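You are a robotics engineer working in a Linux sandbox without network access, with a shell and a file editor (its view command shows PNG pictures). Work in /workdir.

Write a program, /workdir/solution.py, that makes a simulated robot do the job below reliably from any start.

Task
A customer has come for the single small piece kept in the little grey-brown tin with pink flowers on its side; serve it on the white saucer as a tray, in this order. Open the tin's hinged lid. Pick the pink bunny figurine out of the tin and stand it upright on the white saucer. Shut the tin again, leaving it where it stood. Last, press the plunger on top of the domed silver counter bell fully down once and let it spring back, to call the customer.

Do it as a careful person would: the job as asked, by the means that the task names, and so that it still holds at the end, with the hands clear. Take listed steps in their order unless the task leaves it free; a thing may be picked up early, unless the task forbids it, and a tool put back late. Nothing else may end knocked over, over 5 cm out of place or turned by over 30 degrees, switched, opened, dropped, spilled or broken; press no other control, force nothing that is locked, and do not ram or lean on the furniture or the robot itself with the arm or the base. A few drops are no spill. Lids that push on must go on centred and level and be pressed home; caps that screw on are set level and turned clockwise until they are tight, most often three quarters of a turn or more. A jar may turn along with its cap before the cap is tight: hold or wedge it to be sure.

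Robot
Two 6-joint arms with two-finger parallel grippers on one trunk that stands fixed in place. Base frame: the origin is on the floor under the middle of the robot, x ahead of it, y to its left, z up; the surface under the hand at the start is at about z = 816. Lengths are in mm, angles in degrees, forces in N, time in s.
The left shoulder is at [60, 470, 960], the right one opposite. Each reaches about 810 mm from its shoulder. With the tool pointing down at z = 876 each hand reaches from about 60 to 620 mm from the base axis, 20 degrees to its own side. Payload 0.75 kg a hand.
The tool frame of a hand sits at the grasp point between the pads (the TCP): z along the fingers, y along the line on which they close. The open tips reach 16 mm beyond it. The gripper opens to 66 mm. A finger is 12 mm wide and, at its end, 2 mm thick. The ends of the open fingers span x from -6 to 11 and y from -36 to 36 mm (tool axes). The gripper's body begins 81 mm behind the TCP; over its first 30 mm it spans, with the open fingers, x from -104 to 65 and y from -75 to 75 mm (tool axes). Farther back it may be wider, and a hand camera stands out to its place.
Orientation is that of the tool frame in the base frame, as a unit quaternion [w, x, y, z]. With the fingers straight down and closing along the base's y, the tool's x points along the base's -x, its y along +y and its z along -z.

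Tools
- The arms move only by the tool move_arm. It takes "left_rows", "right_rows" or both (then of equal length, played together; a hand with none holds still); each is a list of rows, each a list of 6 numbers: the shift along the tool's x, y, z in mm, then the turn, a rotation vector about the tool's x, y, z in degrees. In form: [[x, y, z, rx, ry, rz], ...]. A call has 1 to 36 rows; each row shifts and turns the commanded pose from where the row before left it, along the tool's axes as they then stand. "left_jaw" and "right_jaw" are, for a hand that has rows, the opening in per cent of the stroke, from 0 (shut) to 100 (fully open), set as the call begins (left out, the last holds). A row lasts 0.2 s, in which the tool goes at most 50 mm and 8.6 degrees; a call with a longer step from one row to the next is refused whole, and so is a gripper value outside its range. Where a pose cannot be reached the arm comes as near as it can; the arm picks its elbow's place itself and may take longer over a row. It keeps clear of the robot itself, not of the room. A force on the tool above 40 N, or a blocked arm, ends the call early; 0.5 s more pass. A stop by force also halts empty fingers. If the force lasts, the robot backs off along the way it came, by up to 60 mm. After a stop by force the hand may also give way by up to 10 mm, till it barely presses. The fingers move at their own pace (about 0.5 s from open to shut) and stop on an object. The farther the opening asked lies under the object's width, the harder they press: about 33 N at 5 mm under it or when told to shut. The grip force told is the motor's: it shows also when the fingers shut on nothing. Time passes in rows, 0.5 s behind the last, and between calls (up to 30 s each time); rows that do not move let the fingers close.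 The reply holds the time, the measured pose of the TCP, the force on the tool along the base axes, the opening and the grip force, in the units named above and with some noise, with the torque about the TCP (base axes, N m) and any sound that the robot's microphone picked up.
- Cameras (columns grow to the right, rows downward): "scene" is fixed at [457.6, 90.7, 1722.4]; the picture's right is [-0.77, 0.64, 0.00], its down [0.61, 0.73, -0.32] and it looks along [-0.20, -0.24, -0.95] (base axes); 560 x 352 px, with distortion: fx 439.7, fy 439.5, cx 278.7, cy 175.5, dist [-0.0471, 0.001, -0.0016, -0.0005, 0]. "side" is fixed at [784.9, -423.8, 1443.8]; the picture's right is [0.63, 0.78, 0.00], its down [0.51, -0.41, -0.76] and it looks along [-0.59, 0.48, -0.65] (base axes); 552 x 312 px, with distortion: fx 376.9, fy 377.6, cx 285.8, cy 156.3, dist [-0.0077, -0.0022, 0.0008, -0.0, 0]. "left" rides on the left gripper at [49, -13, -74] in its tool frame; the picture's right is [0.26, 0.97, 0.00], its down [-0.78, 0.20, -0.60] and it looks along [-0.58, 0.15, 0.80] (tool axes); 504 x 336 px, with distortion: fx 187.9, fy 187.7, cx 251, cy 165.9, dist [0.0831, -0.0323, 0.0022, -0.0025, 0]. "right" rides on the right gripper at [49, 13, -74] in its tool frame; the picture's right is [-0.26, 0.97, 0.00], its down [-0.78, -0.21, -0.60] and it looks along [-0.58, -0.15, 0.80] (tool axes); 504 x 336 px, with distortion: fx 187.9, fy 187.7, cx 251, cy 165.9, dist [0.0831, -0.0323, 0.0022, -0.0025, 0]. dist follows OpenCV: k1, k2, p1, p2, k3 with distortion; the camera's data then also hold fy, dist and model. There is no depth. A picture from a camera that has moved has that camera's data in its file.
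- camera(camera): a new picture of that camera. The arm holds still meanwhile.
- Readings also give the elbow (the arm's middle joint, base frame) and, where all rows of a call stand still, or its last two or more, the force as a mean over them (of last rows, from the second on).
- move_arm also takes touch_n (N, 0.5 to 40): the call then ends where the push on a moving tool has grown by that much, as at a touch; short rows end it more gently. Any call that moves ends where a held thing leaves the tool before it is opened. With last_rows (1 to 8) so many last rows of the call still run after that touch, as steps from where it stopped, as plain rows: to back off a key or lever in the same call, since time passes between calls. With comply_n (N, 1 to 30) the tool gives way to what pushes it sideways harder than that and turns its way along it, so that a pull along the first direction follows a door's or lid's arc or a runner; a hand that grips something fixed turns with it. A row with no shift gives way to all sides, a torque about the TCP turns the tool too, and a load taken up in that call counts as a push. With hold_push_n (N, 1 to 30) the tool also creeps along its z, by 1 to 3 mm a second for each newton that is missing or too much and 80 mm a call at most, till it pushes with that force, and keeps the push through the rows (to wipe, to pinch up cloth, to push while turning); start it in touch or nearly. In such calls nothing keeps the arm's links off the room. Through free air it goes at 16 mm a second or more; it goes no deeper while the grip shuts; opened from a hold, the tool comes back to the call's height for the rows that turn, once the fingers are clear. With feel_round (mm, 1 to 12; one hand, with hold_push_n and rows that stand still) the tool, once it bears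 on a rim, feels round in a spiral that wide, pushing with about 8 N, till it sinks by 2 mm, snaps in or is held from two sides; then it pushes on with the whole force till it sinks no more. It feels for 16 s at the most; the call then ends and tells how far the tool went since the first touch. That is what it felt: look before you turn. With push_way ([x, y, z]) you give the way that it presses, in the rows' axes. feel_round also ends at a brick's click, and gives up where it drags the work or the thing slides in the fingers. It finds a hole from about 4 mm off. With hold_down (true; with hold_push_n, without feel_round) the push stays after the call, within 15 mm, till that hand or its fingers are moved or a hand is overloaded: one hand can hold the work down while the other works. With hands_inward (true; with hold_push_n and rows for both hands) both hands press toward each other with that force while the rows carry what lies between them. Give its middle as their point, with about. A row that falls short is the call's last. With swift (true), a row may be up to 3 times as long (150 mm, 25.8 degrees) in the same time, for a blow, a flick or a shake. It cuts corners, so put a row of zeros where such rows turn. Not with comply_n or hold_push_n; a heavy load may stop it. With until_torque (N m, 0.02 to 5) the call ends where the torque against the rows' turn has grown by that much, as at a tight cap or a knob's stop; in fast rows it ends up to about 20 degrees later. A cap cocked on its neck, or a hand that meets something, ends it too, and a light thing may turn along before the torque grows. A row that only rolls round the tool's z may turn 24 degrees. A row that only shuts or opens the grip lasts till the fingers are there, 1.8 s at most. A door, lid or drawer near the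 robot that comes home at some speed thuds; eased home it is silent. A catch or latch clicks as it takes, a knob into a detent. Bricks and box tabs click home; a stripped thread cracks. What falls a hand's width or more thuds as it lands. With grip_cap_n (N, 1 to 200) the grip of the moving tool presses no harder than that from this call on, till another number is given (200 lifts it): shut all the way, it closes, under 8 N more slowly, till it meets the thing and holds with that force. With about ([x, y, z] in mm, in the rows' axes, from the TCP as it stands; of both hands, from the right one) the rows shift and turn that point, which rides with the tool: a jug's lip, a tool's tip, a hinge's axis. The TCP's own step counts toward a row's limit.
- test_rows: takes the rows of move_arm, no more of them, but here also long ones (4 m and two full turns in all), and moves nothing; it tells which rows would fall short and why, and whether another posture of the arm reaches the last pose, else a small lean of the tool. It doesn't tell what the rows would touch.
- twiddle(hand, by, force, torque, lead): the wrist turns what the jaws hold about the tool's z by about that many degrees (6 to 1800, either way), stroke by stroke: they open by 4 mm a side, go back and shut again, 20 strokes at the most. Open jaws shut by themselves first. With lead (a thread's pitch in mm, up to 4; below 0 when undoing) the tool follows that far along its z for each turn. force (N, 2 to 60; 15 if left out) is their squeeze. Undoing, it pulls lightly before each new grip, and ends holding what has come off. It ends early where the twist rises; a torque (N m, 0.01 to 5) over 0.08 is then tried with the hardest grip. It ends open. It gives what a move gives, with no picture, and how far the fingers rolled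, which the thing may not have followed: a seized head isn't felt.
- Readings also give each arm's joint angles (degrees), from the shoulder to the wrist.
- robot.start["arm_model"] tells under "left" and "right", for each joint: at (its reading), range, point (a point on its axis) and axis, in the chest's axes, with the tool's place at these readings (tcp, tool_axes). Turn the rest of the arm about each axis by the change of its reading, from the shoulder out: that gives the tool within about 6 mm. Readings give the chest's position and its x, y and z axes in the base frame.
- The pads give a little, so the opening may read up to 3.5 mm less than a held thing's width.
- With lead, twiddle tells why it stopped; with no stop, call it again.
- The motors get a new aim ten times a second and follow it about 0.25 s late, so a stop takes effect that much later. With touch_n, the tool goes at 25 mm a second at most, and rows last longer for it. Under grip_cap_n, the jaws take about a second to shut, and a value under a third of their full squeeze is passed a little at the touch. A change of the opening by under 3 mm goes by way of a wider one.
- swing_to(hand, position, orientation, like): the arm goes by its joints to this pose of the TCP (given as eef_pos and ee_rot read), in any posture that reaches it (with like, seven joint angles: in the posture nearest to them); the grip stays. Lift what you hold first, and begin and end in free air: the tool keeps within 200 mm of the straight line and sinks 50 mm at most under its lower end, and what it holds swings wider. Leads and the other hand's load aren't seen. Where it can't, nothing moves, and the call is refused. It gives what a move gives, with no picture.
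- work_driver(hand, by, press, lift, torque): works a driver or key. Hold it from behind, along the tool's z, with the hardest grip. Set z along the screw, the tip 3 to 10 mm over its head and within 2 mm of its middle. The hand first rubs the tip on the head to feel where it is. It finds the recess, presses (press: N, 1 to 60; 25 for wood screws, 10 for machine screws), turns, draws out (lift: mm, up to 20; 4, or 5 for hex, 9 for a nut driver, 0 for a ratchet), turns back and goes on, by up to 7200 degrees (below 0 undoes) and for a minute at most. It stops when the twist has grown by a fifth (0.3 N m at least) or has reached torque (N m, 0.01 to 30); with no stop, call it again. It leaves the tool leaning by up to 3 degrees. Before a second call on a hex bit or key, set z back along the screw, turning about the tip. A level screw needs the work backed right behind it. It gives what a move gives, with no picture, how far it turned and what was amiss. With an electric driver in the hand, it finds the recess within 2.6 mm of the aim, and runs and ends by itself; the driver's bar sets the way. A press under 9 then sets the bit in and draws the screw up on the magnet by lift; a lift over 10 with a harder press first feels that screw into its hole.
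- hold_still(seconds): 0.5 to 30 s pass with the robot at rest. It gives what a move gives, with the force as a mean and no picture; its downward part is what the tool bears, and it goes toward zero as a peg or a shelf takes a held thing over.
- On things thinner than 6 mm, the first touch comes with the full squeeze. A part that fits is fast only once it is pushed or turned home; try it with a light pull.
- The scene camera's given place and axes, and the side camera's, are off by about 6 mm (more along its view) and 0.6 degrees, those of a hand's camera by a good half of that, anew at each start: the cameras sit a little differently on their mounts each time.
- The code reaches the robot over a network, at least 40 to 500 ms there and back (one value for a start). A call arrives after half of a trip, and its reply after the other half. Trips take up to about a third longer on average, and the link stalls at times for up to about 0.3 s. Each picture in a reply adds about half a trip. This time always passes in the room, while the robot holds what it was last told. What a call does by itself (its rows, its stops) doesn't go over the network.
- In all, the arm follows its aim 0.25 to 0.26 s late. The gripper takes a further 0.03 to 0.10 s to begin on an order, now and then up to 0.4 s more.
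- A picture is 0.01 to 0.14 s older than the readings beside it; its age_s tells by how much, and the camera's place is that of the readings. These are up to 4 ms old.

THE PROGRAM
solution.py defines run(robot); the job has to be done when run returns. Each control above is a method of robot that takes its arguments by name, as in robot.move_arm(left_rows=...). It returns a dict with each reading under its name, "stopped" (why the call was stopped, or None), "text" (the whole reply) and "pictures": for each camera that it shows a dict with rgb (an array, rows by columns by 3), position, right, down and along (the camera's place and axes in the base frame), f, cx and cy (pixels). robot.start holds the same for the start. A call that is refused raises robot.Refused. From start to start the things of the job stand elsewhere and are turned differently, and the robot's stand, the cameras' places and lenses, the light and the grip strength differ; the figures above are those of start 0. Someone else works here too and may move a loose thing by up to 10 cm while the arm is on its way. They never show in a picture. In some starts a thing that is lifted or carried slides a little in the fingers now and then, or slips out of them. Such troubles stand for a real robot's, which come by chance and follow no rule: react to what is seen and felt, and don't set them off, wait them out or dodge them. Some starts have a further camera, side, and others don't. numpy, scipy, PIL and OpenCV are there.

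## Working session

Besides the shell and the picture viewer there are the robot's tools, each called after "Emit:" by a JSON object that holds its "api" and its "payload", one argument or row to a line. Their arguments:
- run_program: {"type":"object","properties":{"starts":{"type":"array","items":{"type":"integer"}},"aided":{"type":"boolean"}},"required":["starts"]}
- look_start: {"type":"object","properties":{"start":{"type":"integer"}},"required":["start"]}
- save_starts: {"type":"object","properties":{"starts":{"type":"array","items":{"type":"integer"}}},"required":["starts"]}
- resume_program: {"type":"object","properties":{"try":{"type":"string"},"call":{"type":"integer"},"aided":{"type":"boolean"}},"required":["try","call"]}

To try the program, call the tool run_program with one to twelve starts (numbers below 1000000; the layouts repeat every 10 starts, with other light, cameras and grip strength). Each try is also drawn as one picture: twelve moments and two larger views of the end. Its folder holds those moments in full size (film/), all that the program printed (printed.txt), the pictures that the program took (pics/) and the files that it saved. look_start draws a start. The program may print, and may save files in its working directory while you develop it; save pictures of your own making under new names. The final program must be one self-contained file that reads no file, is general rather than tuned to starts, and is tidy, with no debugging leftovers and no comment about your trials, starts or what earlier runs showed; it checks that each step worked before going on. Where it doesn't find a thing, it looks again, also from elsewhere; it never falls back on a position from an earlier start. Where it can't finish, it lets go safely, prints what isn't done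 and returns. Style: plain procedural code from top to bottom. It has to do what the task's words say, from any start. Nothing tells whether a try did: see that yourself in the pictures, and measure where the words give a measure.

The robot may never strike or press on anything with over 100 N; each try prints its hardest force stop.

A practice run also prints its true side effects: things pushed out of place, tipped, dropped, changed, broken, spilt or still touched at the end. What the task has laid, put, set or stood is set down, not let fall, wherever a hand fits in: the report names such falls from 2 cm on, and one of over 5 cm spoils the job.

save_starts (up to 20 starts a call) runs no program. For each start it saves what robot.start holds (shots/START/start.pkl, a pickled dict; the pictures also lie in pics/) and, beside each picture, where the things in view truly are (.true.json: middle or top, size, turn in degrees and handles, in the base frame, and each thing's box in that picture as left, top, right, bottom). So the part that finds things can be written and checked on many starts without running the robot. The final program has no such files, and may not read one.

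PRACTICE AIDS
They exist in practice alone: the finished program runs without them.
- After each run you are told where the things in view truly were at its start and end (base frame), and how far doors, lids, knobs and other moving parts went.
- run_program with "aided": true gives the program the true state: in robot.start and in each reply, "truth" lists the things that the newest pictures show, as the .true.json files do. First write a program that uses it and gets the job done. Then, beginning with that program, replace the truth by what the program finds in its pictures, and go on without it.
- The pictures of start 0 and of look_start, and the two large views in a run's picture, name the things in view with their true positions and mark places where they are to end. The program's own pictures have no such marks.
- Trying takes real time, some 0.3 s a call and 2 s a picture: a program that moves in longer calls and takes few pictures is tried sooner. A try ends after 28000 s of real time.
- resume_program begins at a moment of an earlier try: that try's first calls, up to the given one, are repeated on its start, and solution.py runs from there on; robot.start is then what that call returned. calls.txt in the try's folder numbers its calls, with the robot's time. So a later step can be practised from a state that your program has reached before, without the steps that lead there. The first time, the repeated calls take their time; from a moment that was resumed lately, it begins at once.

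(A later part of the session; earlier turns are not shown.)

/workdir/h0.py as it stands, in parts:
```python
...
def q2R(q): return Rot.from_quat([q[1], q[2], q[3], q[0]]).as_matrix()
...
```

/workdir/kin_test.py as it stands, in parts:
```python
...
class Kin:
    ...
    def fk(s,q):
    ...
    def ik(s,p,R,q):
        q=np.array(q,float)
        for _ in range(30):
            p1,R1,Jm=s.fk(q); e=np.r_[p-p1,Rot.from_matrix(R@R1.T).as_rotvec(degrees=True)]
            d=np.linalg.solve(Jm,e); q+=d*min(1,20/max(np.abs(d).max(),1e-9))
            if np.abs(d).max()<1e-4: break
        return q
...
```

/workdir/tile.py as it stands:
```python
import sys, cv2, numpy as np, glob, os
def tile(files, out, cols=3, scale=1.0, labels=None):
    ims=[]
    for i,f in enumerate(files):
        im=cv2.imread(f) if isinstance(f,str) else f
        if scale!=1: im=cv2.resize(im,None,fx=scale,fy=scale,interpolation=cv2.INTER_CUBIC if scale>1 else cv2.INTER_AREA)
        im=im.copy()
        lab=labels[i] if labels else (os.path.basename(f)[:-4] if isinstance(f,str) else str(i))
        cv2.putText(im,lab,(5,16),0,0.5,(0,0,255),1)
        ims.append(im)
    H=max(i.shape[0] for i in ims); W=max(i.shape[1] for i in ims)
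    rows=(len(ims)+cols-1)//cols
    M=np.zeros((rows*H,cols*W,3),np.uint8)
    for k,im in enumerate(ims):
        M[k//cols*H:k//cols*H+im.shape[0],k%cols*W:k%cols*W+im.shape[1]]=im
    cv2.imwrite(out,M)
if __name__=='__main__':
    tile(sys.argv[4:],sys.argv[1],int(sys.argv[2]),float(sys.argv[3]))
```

```bash
cd /workdir; python3 - <<'E'
from kin_test import *
for s in [1,4,13]:
    st,log=pickle.load(open(f'runs/007_start{s}/log.pkl','rb'))
    for h in ('right','left'):
        k=Kin(st,h)
        print(s,h)
        for j in range(6):
            E=[];Tq=[]
            for hh,tag,q,r in log:
                if hh!=h or tag!=j: continue
                qm=k.ik(np.array(r[h+'_eef_pos']),q2R(r[h+'_ee_rot']),q)
                Jm=k.fk(qm)[2]
                tau=(Jm[:3].T@r[h+'_ft_force'])*180/np.pi/1000+Jm[3:].T@r[h+'_moment']
                E.append(q[j]-qm[j]);Tq.append(tau[j])
            print(j,'e',np.array(E)); 
            if s==1: print('  t',np.array(Tq))
E
```

```text
1 right
0 e [ 0.5  -0.03 -0.02 -0.02  0.11  0.04  0.05  0.14 -0.12  0.32  0.44  0.18  0.42  0.54  0.34]
  t [ 0.57  0.47  1.    1.    0.47  1.    0.87  0.61  0.87  0.43  0.04 -0.02 -0.67 -0.37 -0.26]
1 e [ 0.9   0.44  0.06 -0.34 -0.76 -1.12 -1.37 -1.5  -1.32 -0.91 -0.53 -0.08  0.33  0.68  0.71]
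  t [-1.26  0.33 -0.34 -0.25 -0.7   1.52  1.42  1.58  2.3   1.8   0.84  1.54 -0.43 -1.21 -1.84]
2 e [ 0.02 -0.46 -0.85 -0.77 -0.56 -0.26 -0.49 -0.59 -0.03  0.06  0.29  0.19  0.6   0.22  0.17]
  t [-2.82 -0.07  4.12  4.99  5.04  5.1   4.74  4.1   5.32 -3.55 -0.12 -3.25 -1.3  -3.51 -2.96]
3 e [-0.02 -0.43 -0.01 -0.41 -0.49 -0.27 -0.45 -0.48 -0.57 -0.17 -0.34 -0.54 -0.39  0.07 -0.07]
  t [-0.34  0.1  -0.27  0.05  0.11  0.04 -0.14  0.26  0.16 -0.13  0.06  0.19  0.02  0.23  0.17]
4 e [ 0.77  0.43  0.04 -0.4  -0.19 -0.48 -0.14 -0.08 -0.5   0.03  0.2   0.61  0.64  0.21  0.32]
  t [-0.98 -0.42  0.43  2.86  0.25  2.83  0.64 -0.47  1.11 -0.68 -0.5  -1.26 -1.03  0.6   0.64]
5 e [-0.16 -0.56 -0.36 -0.38 -0.02 -0.33 -0.15 -0.42 -0.38  0.29 -0.11  0.13 -0.17 -0.   -0.28]
  t [ 0.03  0.01 -0.04 -0.    0.    0.11  0.03  0.06 -0.03 -0.01  0.02 -0.01 -0.06 -0.07  0.05]
1 left
0 e [ 0.1  -0.15 -0.19 -0.33 -0.06 -0.   -0.22 -0.25 -0.17  0.18  0.13  0.13  0.    0.19  0.22]
  t [-0.63  0.76  0.77  0.26  0.28  1.18  0.54  0.16  0.36 -0.45 -0.21  0.04 -0.25 -0.08  0.37]
1 e [ 0.77  0.43 -0.   -0.35 -0.79 -1.14 -1.36 -1.44 -1.55 -1.08 -0.73 -0.32  0.11  0.5   1.08]
  t [-2.51 -0.13 -0.29 -0.51 -0.26  2.62  2.14  1.3   3.85  0.2  -0.33 -0.41  0.   -0.08 -2.08]
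2 e [ 0.31 -0.12 -0.46 -0.23 -0.3  -0.39 -0.5  -0.64 -0.54 -0.03  0.17  0.07  0.25  0.42  0.67]
  t [-1.9  -0.08  1.81  4.36  4.28  4.09  3.63  4.23  4.66 -0.38 -2.66 -3.12 -2.71 -1.52 -2.22]
3 e [ 0.18 -0.41 -0.34  0.24 -0.17 -0.26 -0.14 -0.21 -0.03  0.53  0.16  0.17 -0.1   0.33  0.23]
  t [-0.04  0.16  0.11 -0.26  0.05  0.06  0.04  0.21 -0.16 -0.23  0.22 -0.21  0.28 -0.03  0.04]
4 e [ 0.55  0.26 -0.14 -0.1  -0.43 -0.36 -0.27  0.07 -0.3   0.41  0.27  0.42  0.3   0.13  0.43]
  t [-0.77 -0.76  1.18  0.76  2.64  0.73  0.29  0.43  0.7   0.45 -0.31 -0.26  1.19  1.34  0.26]
5 e [ 0.26 -0.26 -0.52 -0.92 -0.61 -0.81 -0.46 -0.34 -0.88 -0.49 -0.1  -0.21 -0.08 -0.22 -0.38]
  t [ 0.    0.03  0.11  0.11  0.04  0.1   0.06 -0.04  0.07  0.08 -0.02  0.02 -0.07  0.02 -0.  ]
4 right
0 e [ 0.3  -0.03  0.13  0.   -0.05 -0.01 -0.02 -0.03 -0.11  0.32  0.42  0.42  0.46  0.39  0.37]
1 e [ 0.77  0.31 -0.12 -0.52 -0.89 -1.2  -1.3  -1.22 -1.34 -0.99 -0.59 -0.1   0.27  0.56  0.85]
2 e [ 0.23 -0.21 -0.45 -0.46 -0.33 -0.68 -0.73 -0.52 -0.49 -0.23 -0.07  0.23  0.15  0.24  0.31]
3 e [-0.15 -0.59 -0.88 -0.37 -0.58 -0.58 -0.74 -0.62 -0.87 -0.46  0.01 -0.56 -0.24 -0.09  0.08]
4 e [ 0.62  0.12 -0.18 -0.29 -0.25 -0.05 -0.09  0.25 -0.25  0.01  0.27  0.36  0.52  0.66  0.39]
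5 e [ 0.24 -0.05 -0.31 -0.46 -0.18 -0.09  0.05 -0.03 -0.42  0.04  0.27  0.58  0.55  0.72  0.28]
4 left
0 e [ 0.28 -0.08  0.17 -0.03  0.06 -0.    0.01 -0.12  0.07  0.46  0.33  0.31  0.21  0.47  0.27]
1 e [ 0.95  0.47  0.05 -0.34 -0.76 -1.09 -1.17 -1.34 -1.06 -0.57 -0.22  0.26  0.66  1.03  1.22]
2 e [-0.01 -0.4  -0.36 -0.73 -0.52 -0.8  -0.47 -0.4  -0.45 -0.1   0.    0.01  0.03 -0.01  0.27]
3 e [-0.11 -0.4  -0.72 -0.92 -0.54 -0.79 -0.68 -0.79 -0.72 -0.29  0.03 -0.57 -0.17 -0.24 -0.16]
4 e [ 0.92  0.32 -0.08 -0.26 -0.24 -0.14  0.03  0.15 -0.41  0.38  0.53  0.61  0.91  0.68  0.82]
5 e [ 0.58  0.18  0.18  0.16 -0.13 -0.34 -0.17  0.03  0.02  0.42  0.32  0.22  0.5   0.69  0.27]
13 right
0 e [ 0.44  0.05 -0.15 -0.15 -0.07 -0.16  0.14  0.06  0.07  0.22  0.22  0.44  0.34  0.34  0.2 ]
1 e [ 0.66  0.17 -0.19 -0.6  -0.99 -1.34 -1.26 -1.32 -1.42 -0.98 -0.56 -0.17  0.2   0.65  0.59]
2 e [ 0.48  0.09 -0.41 -0.37 -0.52 -0.32 -0.52 -0.24 -0.44  0.07  0.46  0.5   0.45  0.49  0.28]
3 e [-0.19 -0.45 -0.48 -0.59 -0.56 -0.49 -0.3  -0.25 -0.13  0.28 -0.07  0.34 -0.03 -0.37 -0.02]
4 e [ 0.73  0.09  0.03 -0.38 -0.46 -0.42 -0.46 -0.3  -0.76 -0.16  0.26  0.42  0.5   0.09  0.15]
5 e [ 0.72  0.32 -0.07 -0.33 -0.74 -0.33 -0.37 -0.34 -0.25  0.12 -0.02  0.03  0.43  0.3  -0.16]
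13 left
0 e [ 0.2  -0.11 -0.17  0.13  0.05 -0.08 -0.06 -0.16  0.09  0.44  0.41  0.63  0.48  0.47  0.44]
1 e [ 0.75  0.32 -0.06 -0.46 -0.85 -1.28 -1.3  -1.47 -1.41 -0.98 -0.56 -0.16  0.2   0.61  0.61]
2 e [ 0.34 -0.11 -0.5  -0.69 -0.54 -0.52 -0.44 -0.65 -0.65 -0.23  0.12  0.09  0.44  0.21  0.32]
3 e [-0.44 -0.46 -0.73 -0.8  -0.38 -0.78 -0.92 -0.61 -0.75 -0.21 -0.51 -0.71 -0.67 -0.63 -0.22]
4 e [ 0.51 -0.13 -0.08 -0.39 -0.64 -0.49 -0.43 -0.45 -0.17  0.18  0.2   0.45  0.68  0.28  0.42]
5 e [ 0.27  0.15 -0.15 -0.17 -0.17 -0.22 -0.57  0.07 -0.26  0.14  0.13  0.05  0.45  0.59  0.5 ]
```

```bash
cd /workdir; cat >> dev.py <<'E'
def runpics(run,s):
    st,log=pickle.load(open(f'runs/{run}_start{s}/log.pkl','rb'))
    T={t['name']:t for t in st['truth']}; out=[]
    for e in log:
        if e[0]=='pic':
            for t in e[3].get('truth',[]): T[t['name']]=t
            out.append(dict(cam=e[1],note=e[2],pic=e[3]['pictures'][e[1]],read=e[4],truth=dict(T),start=st,s=s))
    return out
E
python3 - <<'E'
from dev import *
P=runpics('006',7)
tile([p['pic']['rgb'][...,::-1] for p in P],'viz/a.png',4,0.85,[p['cam']+' '+p['note'] for p in P])
E
```

```text
(no output)
```

View /workdir/viz/a.png

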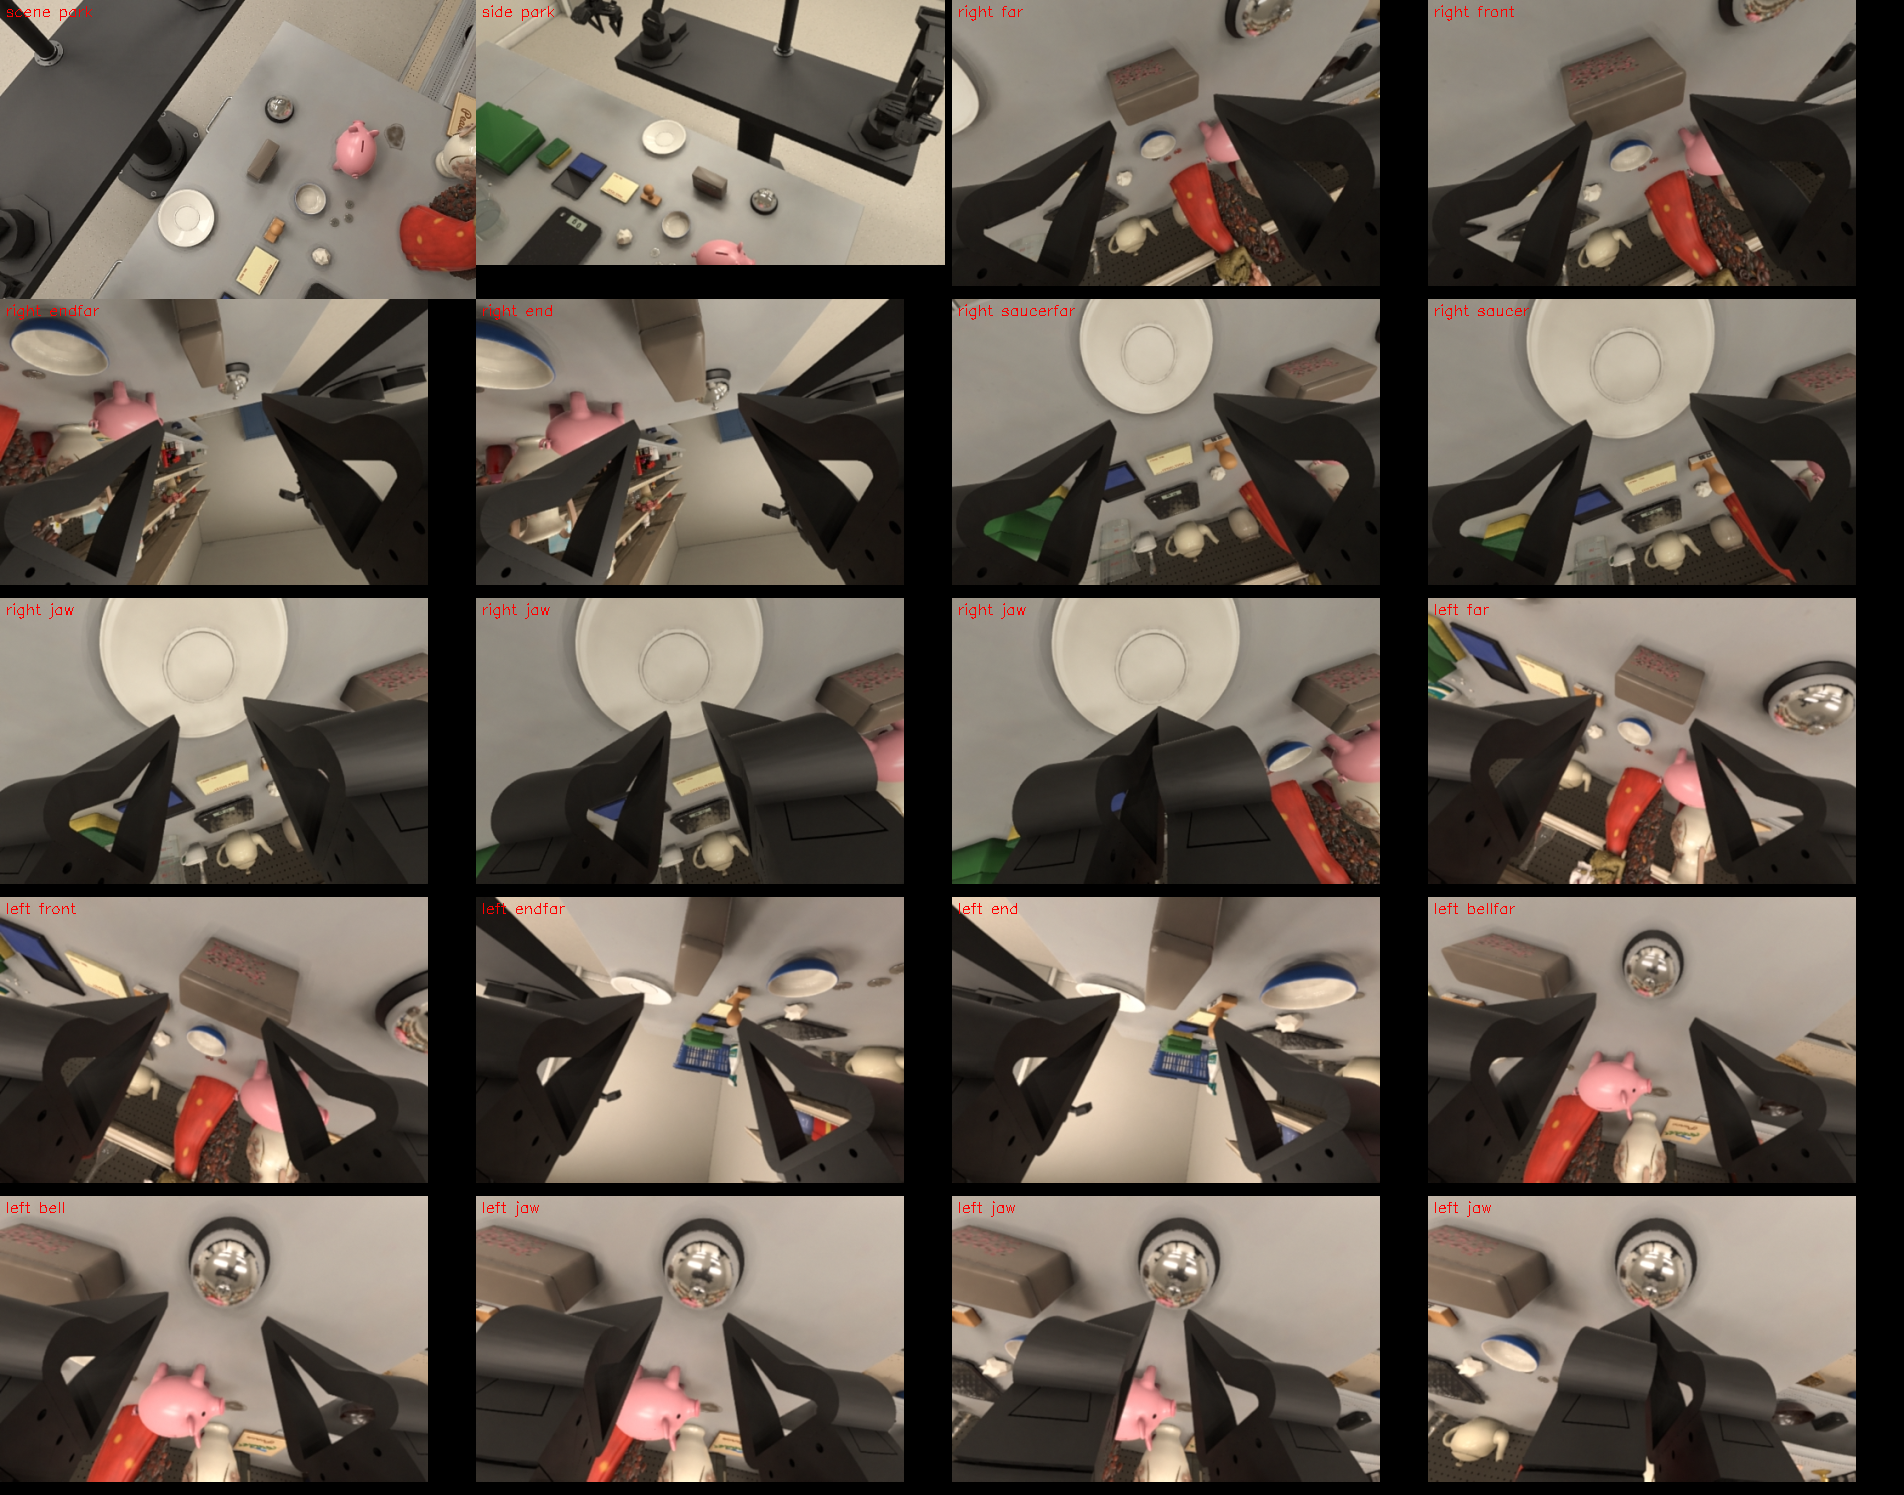

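```bash
cd /workdir; python3 - <<'E'
from dev import *
P=runpics('006',0)
ims=[]
for i in (6,8,9,10,15,17,18,19):
    im=P[i]['pic']['rgb'][90:200,160:350,::-1].astype(float)/255
    ims.append((im**0.55*255).astype(np.uint8))
tile(ims,'viz/a.png',2,4.2)
E
```

```text
(no output)
```

View /workdir/viz/a.png

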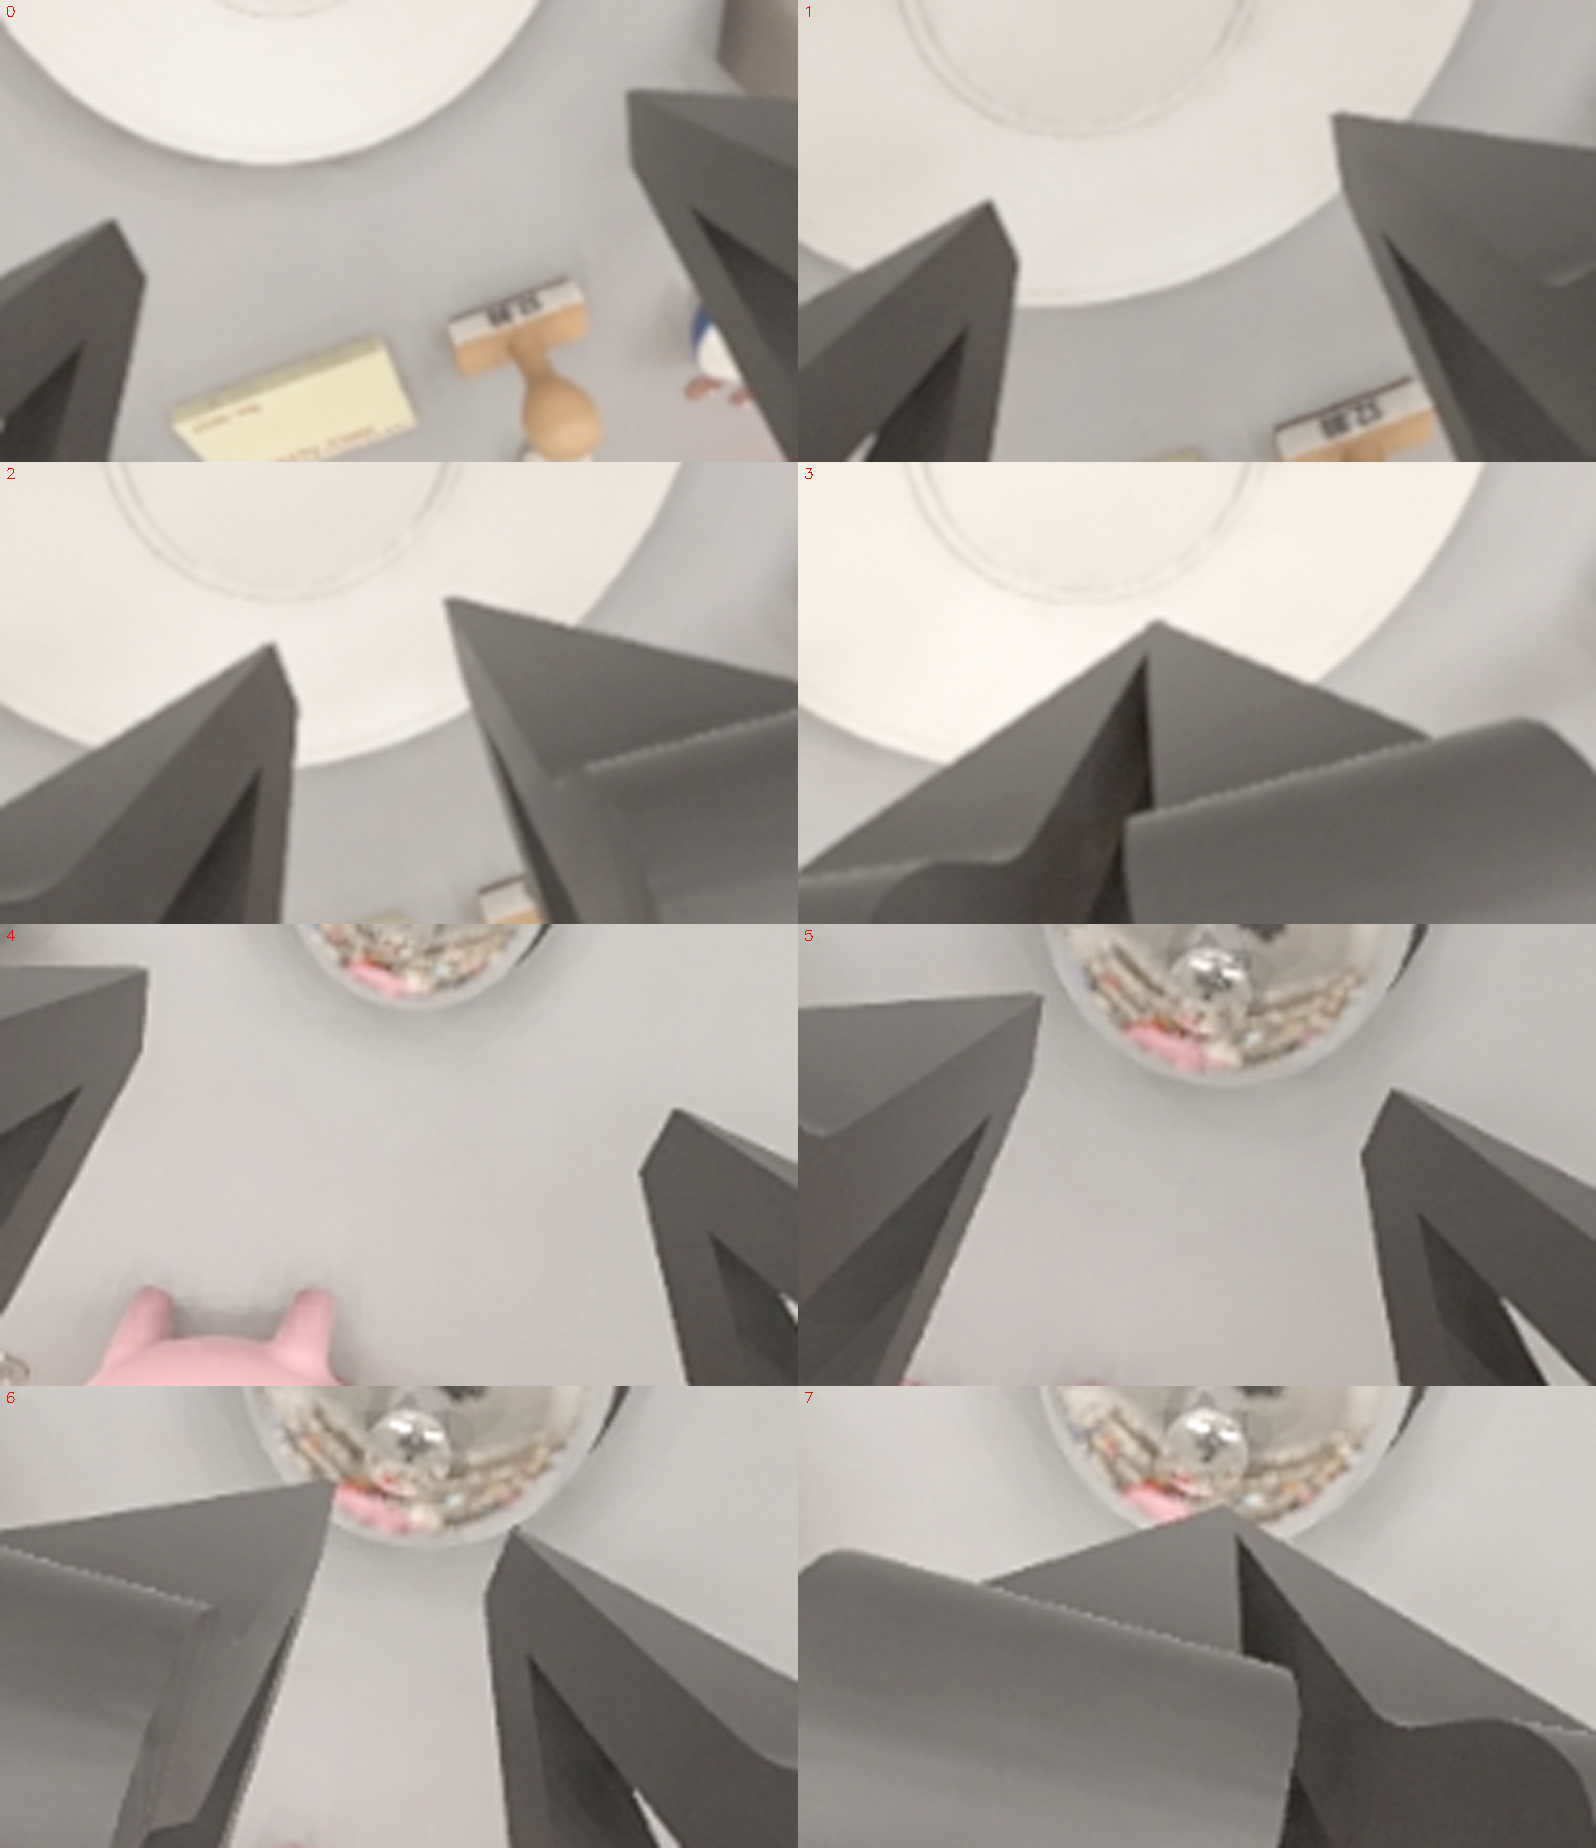

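```bash
cd /workdir; ls; cat dev.py; cat h0.py; cat kin_test.py; cat tile.py
```

```text
dev.py
h0.py
kin_test.py
mont.py
pics
play.py
runs
shots
solution.py
start0
summ.py
tile.py
viz
import numpy as np, cv2, json, pickle, glob
from scipy.spatial.transform import Rotation as Rot
from tile import tile
def loadpic(path):
    d=json.load(open(path[:-4]+'.json'))
    for k in ('position','right','down','along','dist'): d[k]=np.array(d[k],float)
    d['rgb']=cv2.imread(path)[...,::-1].copy()
    return d
def camR(c):
    R=np.column_stack([c['right'],c['down'],c['along']])
    u,_,v=np.linalg.svd(R); return u@v
def proj(c,P,R=None,t=None):
    R=camR(c) if R is None else R; t=c['position'] if t is None else t
    Q=(np.asarray(P,float)-t)@R
    x=Q[...,0]/Q[...,2]; y=Q[...,1]/Q[...,2]
    k1,k2,p1,p2,k3=c['dist']; r2=x*x+y*y
    g=1+r2*(k1+r2*(k2+r2*k3))
    xd=x*g+2*p1*x*y+p2*(r2+2*x*x); yd=y*g+p1*(r2+2*y*y)+2*p2*x*y
    return np.stack([c['f']*xd+c['cx'],c['fy']*yd+c['cy']],-1)
def q2R(q): return Rot.from_quat([q[1],q[2],q[3],q[0]]).as_matrix()
def boxedges(lo,hi):
    E=[]
    for ax in range(3):
        o=[a for a in range(3) if a!=ax]
        for s in (0,1):
            for t in (0,1):
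                a=np.array(lo,float); 
                a[o[0]]=(lo,hi)[s][o[0]]; a[o[1]]=(lo,hi)[t][o[1]]
                b=a.copy(); b[ax]=hi[ax]; E.append(np.linspace(a,b,12))
    return E
def draw(im,pts,col,s=1):
    cv2.polylines(im,[np.round(((pts+0.5)*s-0.5)*16).astype(np.int32)],False,col,1,cv2.LINE_AA,4)
def truth(s):
    T={}
    for f in glob.glob(f'shots/{s}/pics/*.true.json'):
        for t in json.load(open(f))['things']: T[t['name']]=t
    return T
def start(s): return pickle.load(open(f'shots/{s}/start.pkl','rb'))
def front(c,P):
    Q=(np.asarray(P,float)-c['position'])@camR(c)
    return (Q[...,2]>0)&(np.hypot(Q[...,0],Q[...,1])<1.7*Q[...,2])
def draw3(im,c,P,col,s=1):
    P=np.asarray(P,float); ok=front(c,P)
    if ok.sum()>1: draw(im,proj(c,P[ok]),col,s)
def runpics(run,s):
    st,log=pickle.load(open(f'runs/{run}_start{s}/log.pkl','rb'))
    T={t['name']:t for t in st['truth']}; out=[]
    for e in log:
        if e[0]=='pic':
            for t in e[3].get('truth',[]): T[t['name']]=t
            out.append(dict(cam=e[1],note=e[2],pic=e[3]['pictures'][e[1]],read=e[4],truth=dict(T),start=st,s=s))
    return out
import numpy as np, pickle, time
from scipy.spatial.transform import Rotation as Rot

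def q2R(q): return Rot.from_quat([q[1], q[2], q[3], q[0]]).as_matrix()
DOWN = np.diag([-1., 1., -1.])
def Rz(a): return Rot.from_euler('z', a, degrees=True).as_matrix()
def Ry(a): return Rot.from_euler('y', a, degrees=True).as_matrix()
def Rx(a): return Rot.from_euler('x', a, degrees=True).as_matrix()
def rv(R): return Rot.from_matrix(R).as_rotvec(degrees=True)
np.set_printoptions(suppress=True, precision=2, linewidth=200)

class H:
    def __init__(s, robot):
        s.robot = robot; s.r = robot.start; s.log = []; s.truth = {}
        if 'left_eef_pos' not in s.r: s.r = robot.hold_still(seconds=0.5)
    def pose(s, h): return np.array(s.r[h+'_eef_pos']), q2R(s.r[h+'_ee_rot'])
    def path(s, h, poses, jaw=None, still=0, verbose=True, **kw):
        p0, R0 = s.pose(h); rows = []
        for p, R in poses:
            rows.append(list(R0.T @ (p-p0)) + list(rv(R0.T @ R))); p0, R0 = p, R
        rows += [[0]*6]*still
        for i in range(0, len(rows), 36):
            a = {h+'_rows': rows[i:i+36]}
            if jaw is not None: a[h+'_jaw'] = jaw
            s.r = r = s.robot.move_arm(**a, **kw)
        s.log.append(('move', h, rows, r))
        p1, R1 = s.pose(h)
        extra = [l for l in r['text'].split('\n') if not any(l.startswith(k) for k in ('time', 'left_', 'right_', 'chest', 'left joints', 'right joints'))]
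        if verbose: print(f"{r['time']:.1f}", h, 'at', p1, 'err', p1-p0, rv(R1 @ R0.T), 'F', r[h+'_ft_force'], 'gap', r[h+'_finger_gap'], r[h+'_gripper_force'], r['stopped'] or '', extra or '')
        return r
    def go(s, h, p, R, step=30, turn=7, **kw):
        p = np.array(p, float); p0, R0 = s.pose(h); v = rv(R0.T @ R)
        n = int(max(1, np.ceil(np.linalg.norm(p-p0)/step), np.ceil(np.linalg.norm(v)/turn)))
        return s.path(h, [(p0+(p-p0)*i/n, R0 @ Rot.from_rotvec(v*i/n, degrees=True).as_matrix()) for i in range(1, n+1)], **kw)
    def settle(s, h, p, R, n=4, tol=0.8, **kw):
        s.go(h, p, R, still=2, **kw)
        for i in range(n):
            p1, R1 = s.pose(h)
            if np.linalg.norm(p1-p) < tol and np.linalg.norm(rv(R1 @ R.T)) < 0.7: break
            s.go(h, p, R, still=2)
    def jaw(s, h, j, **kw): return s.path(h, [], jaw=j, still=3, **kw)
    def pic(s, cam, note=''):
        r = s.robot.camera(camera=cam)
        for t in r.get('truth', []): s.truth[t['name']] = t
        s.log.append(('pic', cam, note, r, s.r))
        t = s.truth
        print('PIC', cam, note, 'lid', t.get('floral tin lid', {}).get('now'), 'tin', [t.get('floral tin', {}).get(k) for k in ('centre', 'yaw', 'tilt')], [v for k, v in t.items() if 'bunny' in k])
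        return r['pictures'][cam]
    def save(s): pickle.dump(s.log, open('log.pkl', 'wb'))
from dev import *
np.set_printoptions(suppress=True, precision=2, linewidth=200)
J=[0,1,3,4,5,6]
class Kin:
    def __init__(s,st,h):
        m=st['arm_model'][h]; C=np.array(st['chest axes']).T; o=np.array(st['chest position'])
        s.at=np.array(m['at'])[J]; s.pt=np.array(m['point'])[J]@C.T+o; s.ax=np.array(m['axis'])[J]@C.T
        s.ax/=np.linalg.norm(s.ax,axis=1)[:,None]
        s.p=C@m['tcp']+o; s.R=Rot.from_matrix(C@np.array(m['tool_axes']).T).as_matrix()
    def fk(s,q):
        R=np.eye(3); t=np.zeros(3); Jm=np.zeros((6,6)); P=[];A=[]
        for i in range(6):
            P.append(R@s.pt[i]+t); A.append(R@s.ax[i])
            Q=Rot.from_rotvec(s.ax[i]*(q[i]-s.at[i]),degrees=True).as_matrix()
            t=t+R@(s.pt[i]-Q@s.pt[i]); R=R@Q
        p=R@s.p+t
        for i in range(6):
            Jm[:3,i]=np.cross(A[i],p-P[i])*np.pi/180; Jm[3:,i]=A[i]
        return p,R@s.R,Jm
    def ik(s,p,R,q):
        q=np.array(q,float)
        for _ in range(30):
            p1,R1,Jm=s.fk(q); e=np.r_[p-p1,Rot.from_matrix(R@R1.T).as_rotvec(degrees=True)]
            d=np.linalg.solve(Jm,e); q+=d*min(1,20/max(np.abs(d).max(),1e-9))
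            if np.abs(d).max()<1e-4: break
        return q
if __name__=='__main__':
    st=start(0)
    for run in ('002','003','005'):
        log=pickle.load(open(f'runs/{run}_start0/log.pkl','rb'))
        for e in log[::3]:
            r=e if isinstance(e,dict) else e[3]
            if 'right_eef_pos' not in r: continue
            k=Kin(st,'right'); q=np.array(r['right_joint angles'])[J]
            p,R,_=k.fk(q)
            print(q, p-r['right_eef_pos'], Rot.from_matrix(R@q2R(r['right_ee_rot']).T).as_rotvec(degrees=True))
import sys, cv2, numpy as np, glob, os
def tile(files, out, cols=3, scale=1.0, labels=None):
    ims=[]
    for i,f in enumerate(files):
        im=cv2.imread(f) if isinstance(f,str) else f
        if scale!=1: im=cv2.resize(im,None,fx=scale,fy=scale,interpolation=cv2.INTER_CUBIC if scale>1 else cv2.INTER_AREA)
        im=im.copy()
        lab=labels[i] if labels else (os.path.basename(f)[:-4] if isinstance(f,str) else str(i))
        cv2.putText(im,lab,(5,16),0,0.5,(0,0,255),1)
        ims.append(im)
    H=max(i.shape[0] for i in ims); W=max(i.shape[1] for i in ims)
    rows=(len(ims)+cols-1)//cols
    M=np.zeros((rows*H,cols*W,3),np.uint8)
    for k,im in enumerate(ims):
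        M[k//cols*H:k//cols*H+im.shape[0],k%cols*W:k%cols*W+im.shape[1]]=im
    cv2.imwrite(out,M)
if __name__=='__main__':
    tile(sys.argv[4:],sys.argv[1],int(sys.argv[2]),float(sys.argv[3]))
```

```bash
cd /workdir; ls runs; ls runs/006_start0; ls runs/006_start0/pics | head -50; cat shots/0/pics/*scene*.true.json | head -150
```

```text
002_start0
003_start0
004_start0
005_start0
006_start0
006_start1
006_start11
006_start12
006_start2
006_start3
006_start4
006_start5
006_start6
006_start7
006_start8
006_start9
007_start1
007_start13
007_start4
calls.txt
film
film.png
log.pkl
pics
printed.txt
solution.py
000_left.json
000_left.png
000_right.json
000_right.png
000_scene.json
000_scene.png
000_side.json
000_side.png
004_scene.json
004_scene.png
005_side.json
005_side.png
007_right.json
007_right.png
010_right.json
010_right.png
013_right.json
013_right.png
015_right.json
015_right.png
019_right.json
019_right.png
021_right.json
021_right.png
025_right.json
025_right.png
028_right.json
028_right.png
032_right.json
032_right.png
037_left.json
037_left.png
040_left.json
040_left.png
042_left.json
042_left.png
045_left.json
045_left.png
049_left.json
049_left.png
051_left.json
051_left.png
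055_left.json
055_left.png
058_left.json
058_left.png
062_left.json
062_left.png
{"time_s": 0.0, "things": [{"name": "floral tin lid", "centre": [420.0, -50.0, 884.0], "handles": [[399.0, -50.0, 882.0]], "moves": "turns", "axis": [0.0, 1.0, 0.0], "pivot": [439.0, -50.0, 876.0], "now": -0.0, "shut_open": [0.0, 100.0], "box": [224, 220, 273, 273]}, {"name": "saucer", "centre": [326.0, -228.0, 826.0], "size": [150.0, 148.0, 20.0], "yaw": 171.0, "tilt": 0, "foot_top_z": [816.0, 836.0], "box": [198, 128, 267, 192]}, {"name": "bell plunger", "centre": [380.0, 120.0, 873.0], "handles": [[380.0, 120.0, 876.0]], "moves": "slides", "axis": [0.0, 0.0, -1.0], "now": -0.0, "shut_open": [0.0, 6.0], "box": [319, 299, 326, 306]}, {"name": "counter bell", "centre": [380.0, 120.0, 839.0], "size": [86.0, 86.0, 46.0], "yaw": -90.0, "tilt": 0, "foot_top_z": [816.0, 862.0], "box": [298, 281, 341, 326]}, {"name": "floral tin", "centre": [419.0, -50.0, 846.0], "size": [105.0, 40.0, 60.0], "yaw": -90.0, "tilt": 0, "foot_top_z": [816.0, 876.0], "box": [227, 236, 274, 276]}, {"name": "rubber price stamp", "centre": [540.0, -190.0, 855.0], "size": [62.0, 32.0, 78.0], "yaw": -90.0, "tilt": 0, "foot_top_z": [816.0, 894.0], "handles": [[540.0, -190.0, 877.0]], "box": [148, 220, 178, 252]}, {"name": "pad of price tickets", "centre": [555.0, -300.0, 821.0], "size": [100.0, 70.0, 10.0], "yaw": -90.0, "tilt": 0, "foot_top_z": [816.0, 826.0], "box": [101, 175, 155, 230]}, {"name": "ink pad", "centre": [544.0, -445.0, 823.0], "size": [110.0, 71.0, 14.0], "yaw": -90.0, "tilt": 0, "foot_top_z": [816.0, 830.0], "box": [70, 124, 123, 178]}, {"name": "tag drawer", "centre": [397.0, 42.0, 706.0], "handles": [[208.0, 42.0, 721.0]], "moves": "slides", "axis": [-1.0, 0.0, 0.0], "now": 0.0, "shut_open": [0.0, 340.0],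 "box": [325, 206, 371, 256]}, {"name": "piggy bank", "centre": [618.0, 104.0, 874.0], "size": [165.0, 104.0, 116.0], "yaw": -70.0, "tilt": 180, "foot_top_z": [816.0, 932.0], "box": [186, 348, 231, 358]}, {"name": "dip dish", "centre": [580.0, -70.0, 831.0], "size": [85.0, 83.0, 30.0], "yaw": -90.0, "tilt": 0, "foot_top_z": [816.0, 846.0], "box": [157, 272, 201, 317]}, {"name": "ball of wrapping paper", "centre": [680.0, -184.0, 830.0], "corners": [[702.0, -181.0, 831.0], [680.0, -163.0, 833.0], [657.0, -190.0, 830.0], [680.0, -204.0, 824.0]], "top_z": 849.0, "box": [95, 271, 120, 293]}, {"name": "ink pad lid", "centre": [616.0, -445.0, 819.0], "handles": [[652.0, -445.0, 821.0]], "moves": "turns", "axis": [0.0, 1.0, 0.0], "pivot": [580.0, -445.0, 825.0], "now": 180.0, "shut_open": [0.0, 180.0], "box": [42, 143, 95, 199]}]}
```

View /workdir/start0/pics/000_scene.png

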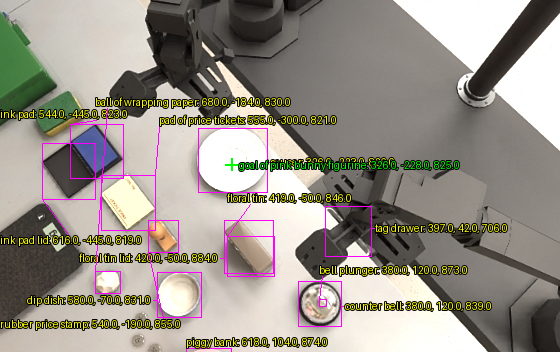

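```bash
cd /workdir; ls viz; python3 tile.py viz/a.png 3 1.0 runs/006_start0/pics/{007,010,013,015,019,021,025,028,032}_right.png; ls runs/005_start0/pics | grep png; python3 tile.py viz/b.png 2 1.5 runs/005_start0/pics/{075,082,089,091}_*.png
```

```text
a.png
m_left_0.png
m_left_1.png
m_right_0.png
m_right_1.png
m_scene_0.png
m_scene_1.png
m_side_0.png
m_side_1.png
041_right.png
048_right.png
049_left.png
057_right.png
064_right.png
070_right.png
075_right.png
082_right.png
089_right.png
091_right.png
098_right.png
105_right.png
109_right.png
116_right.png
117_side.png
118_scene.png
```

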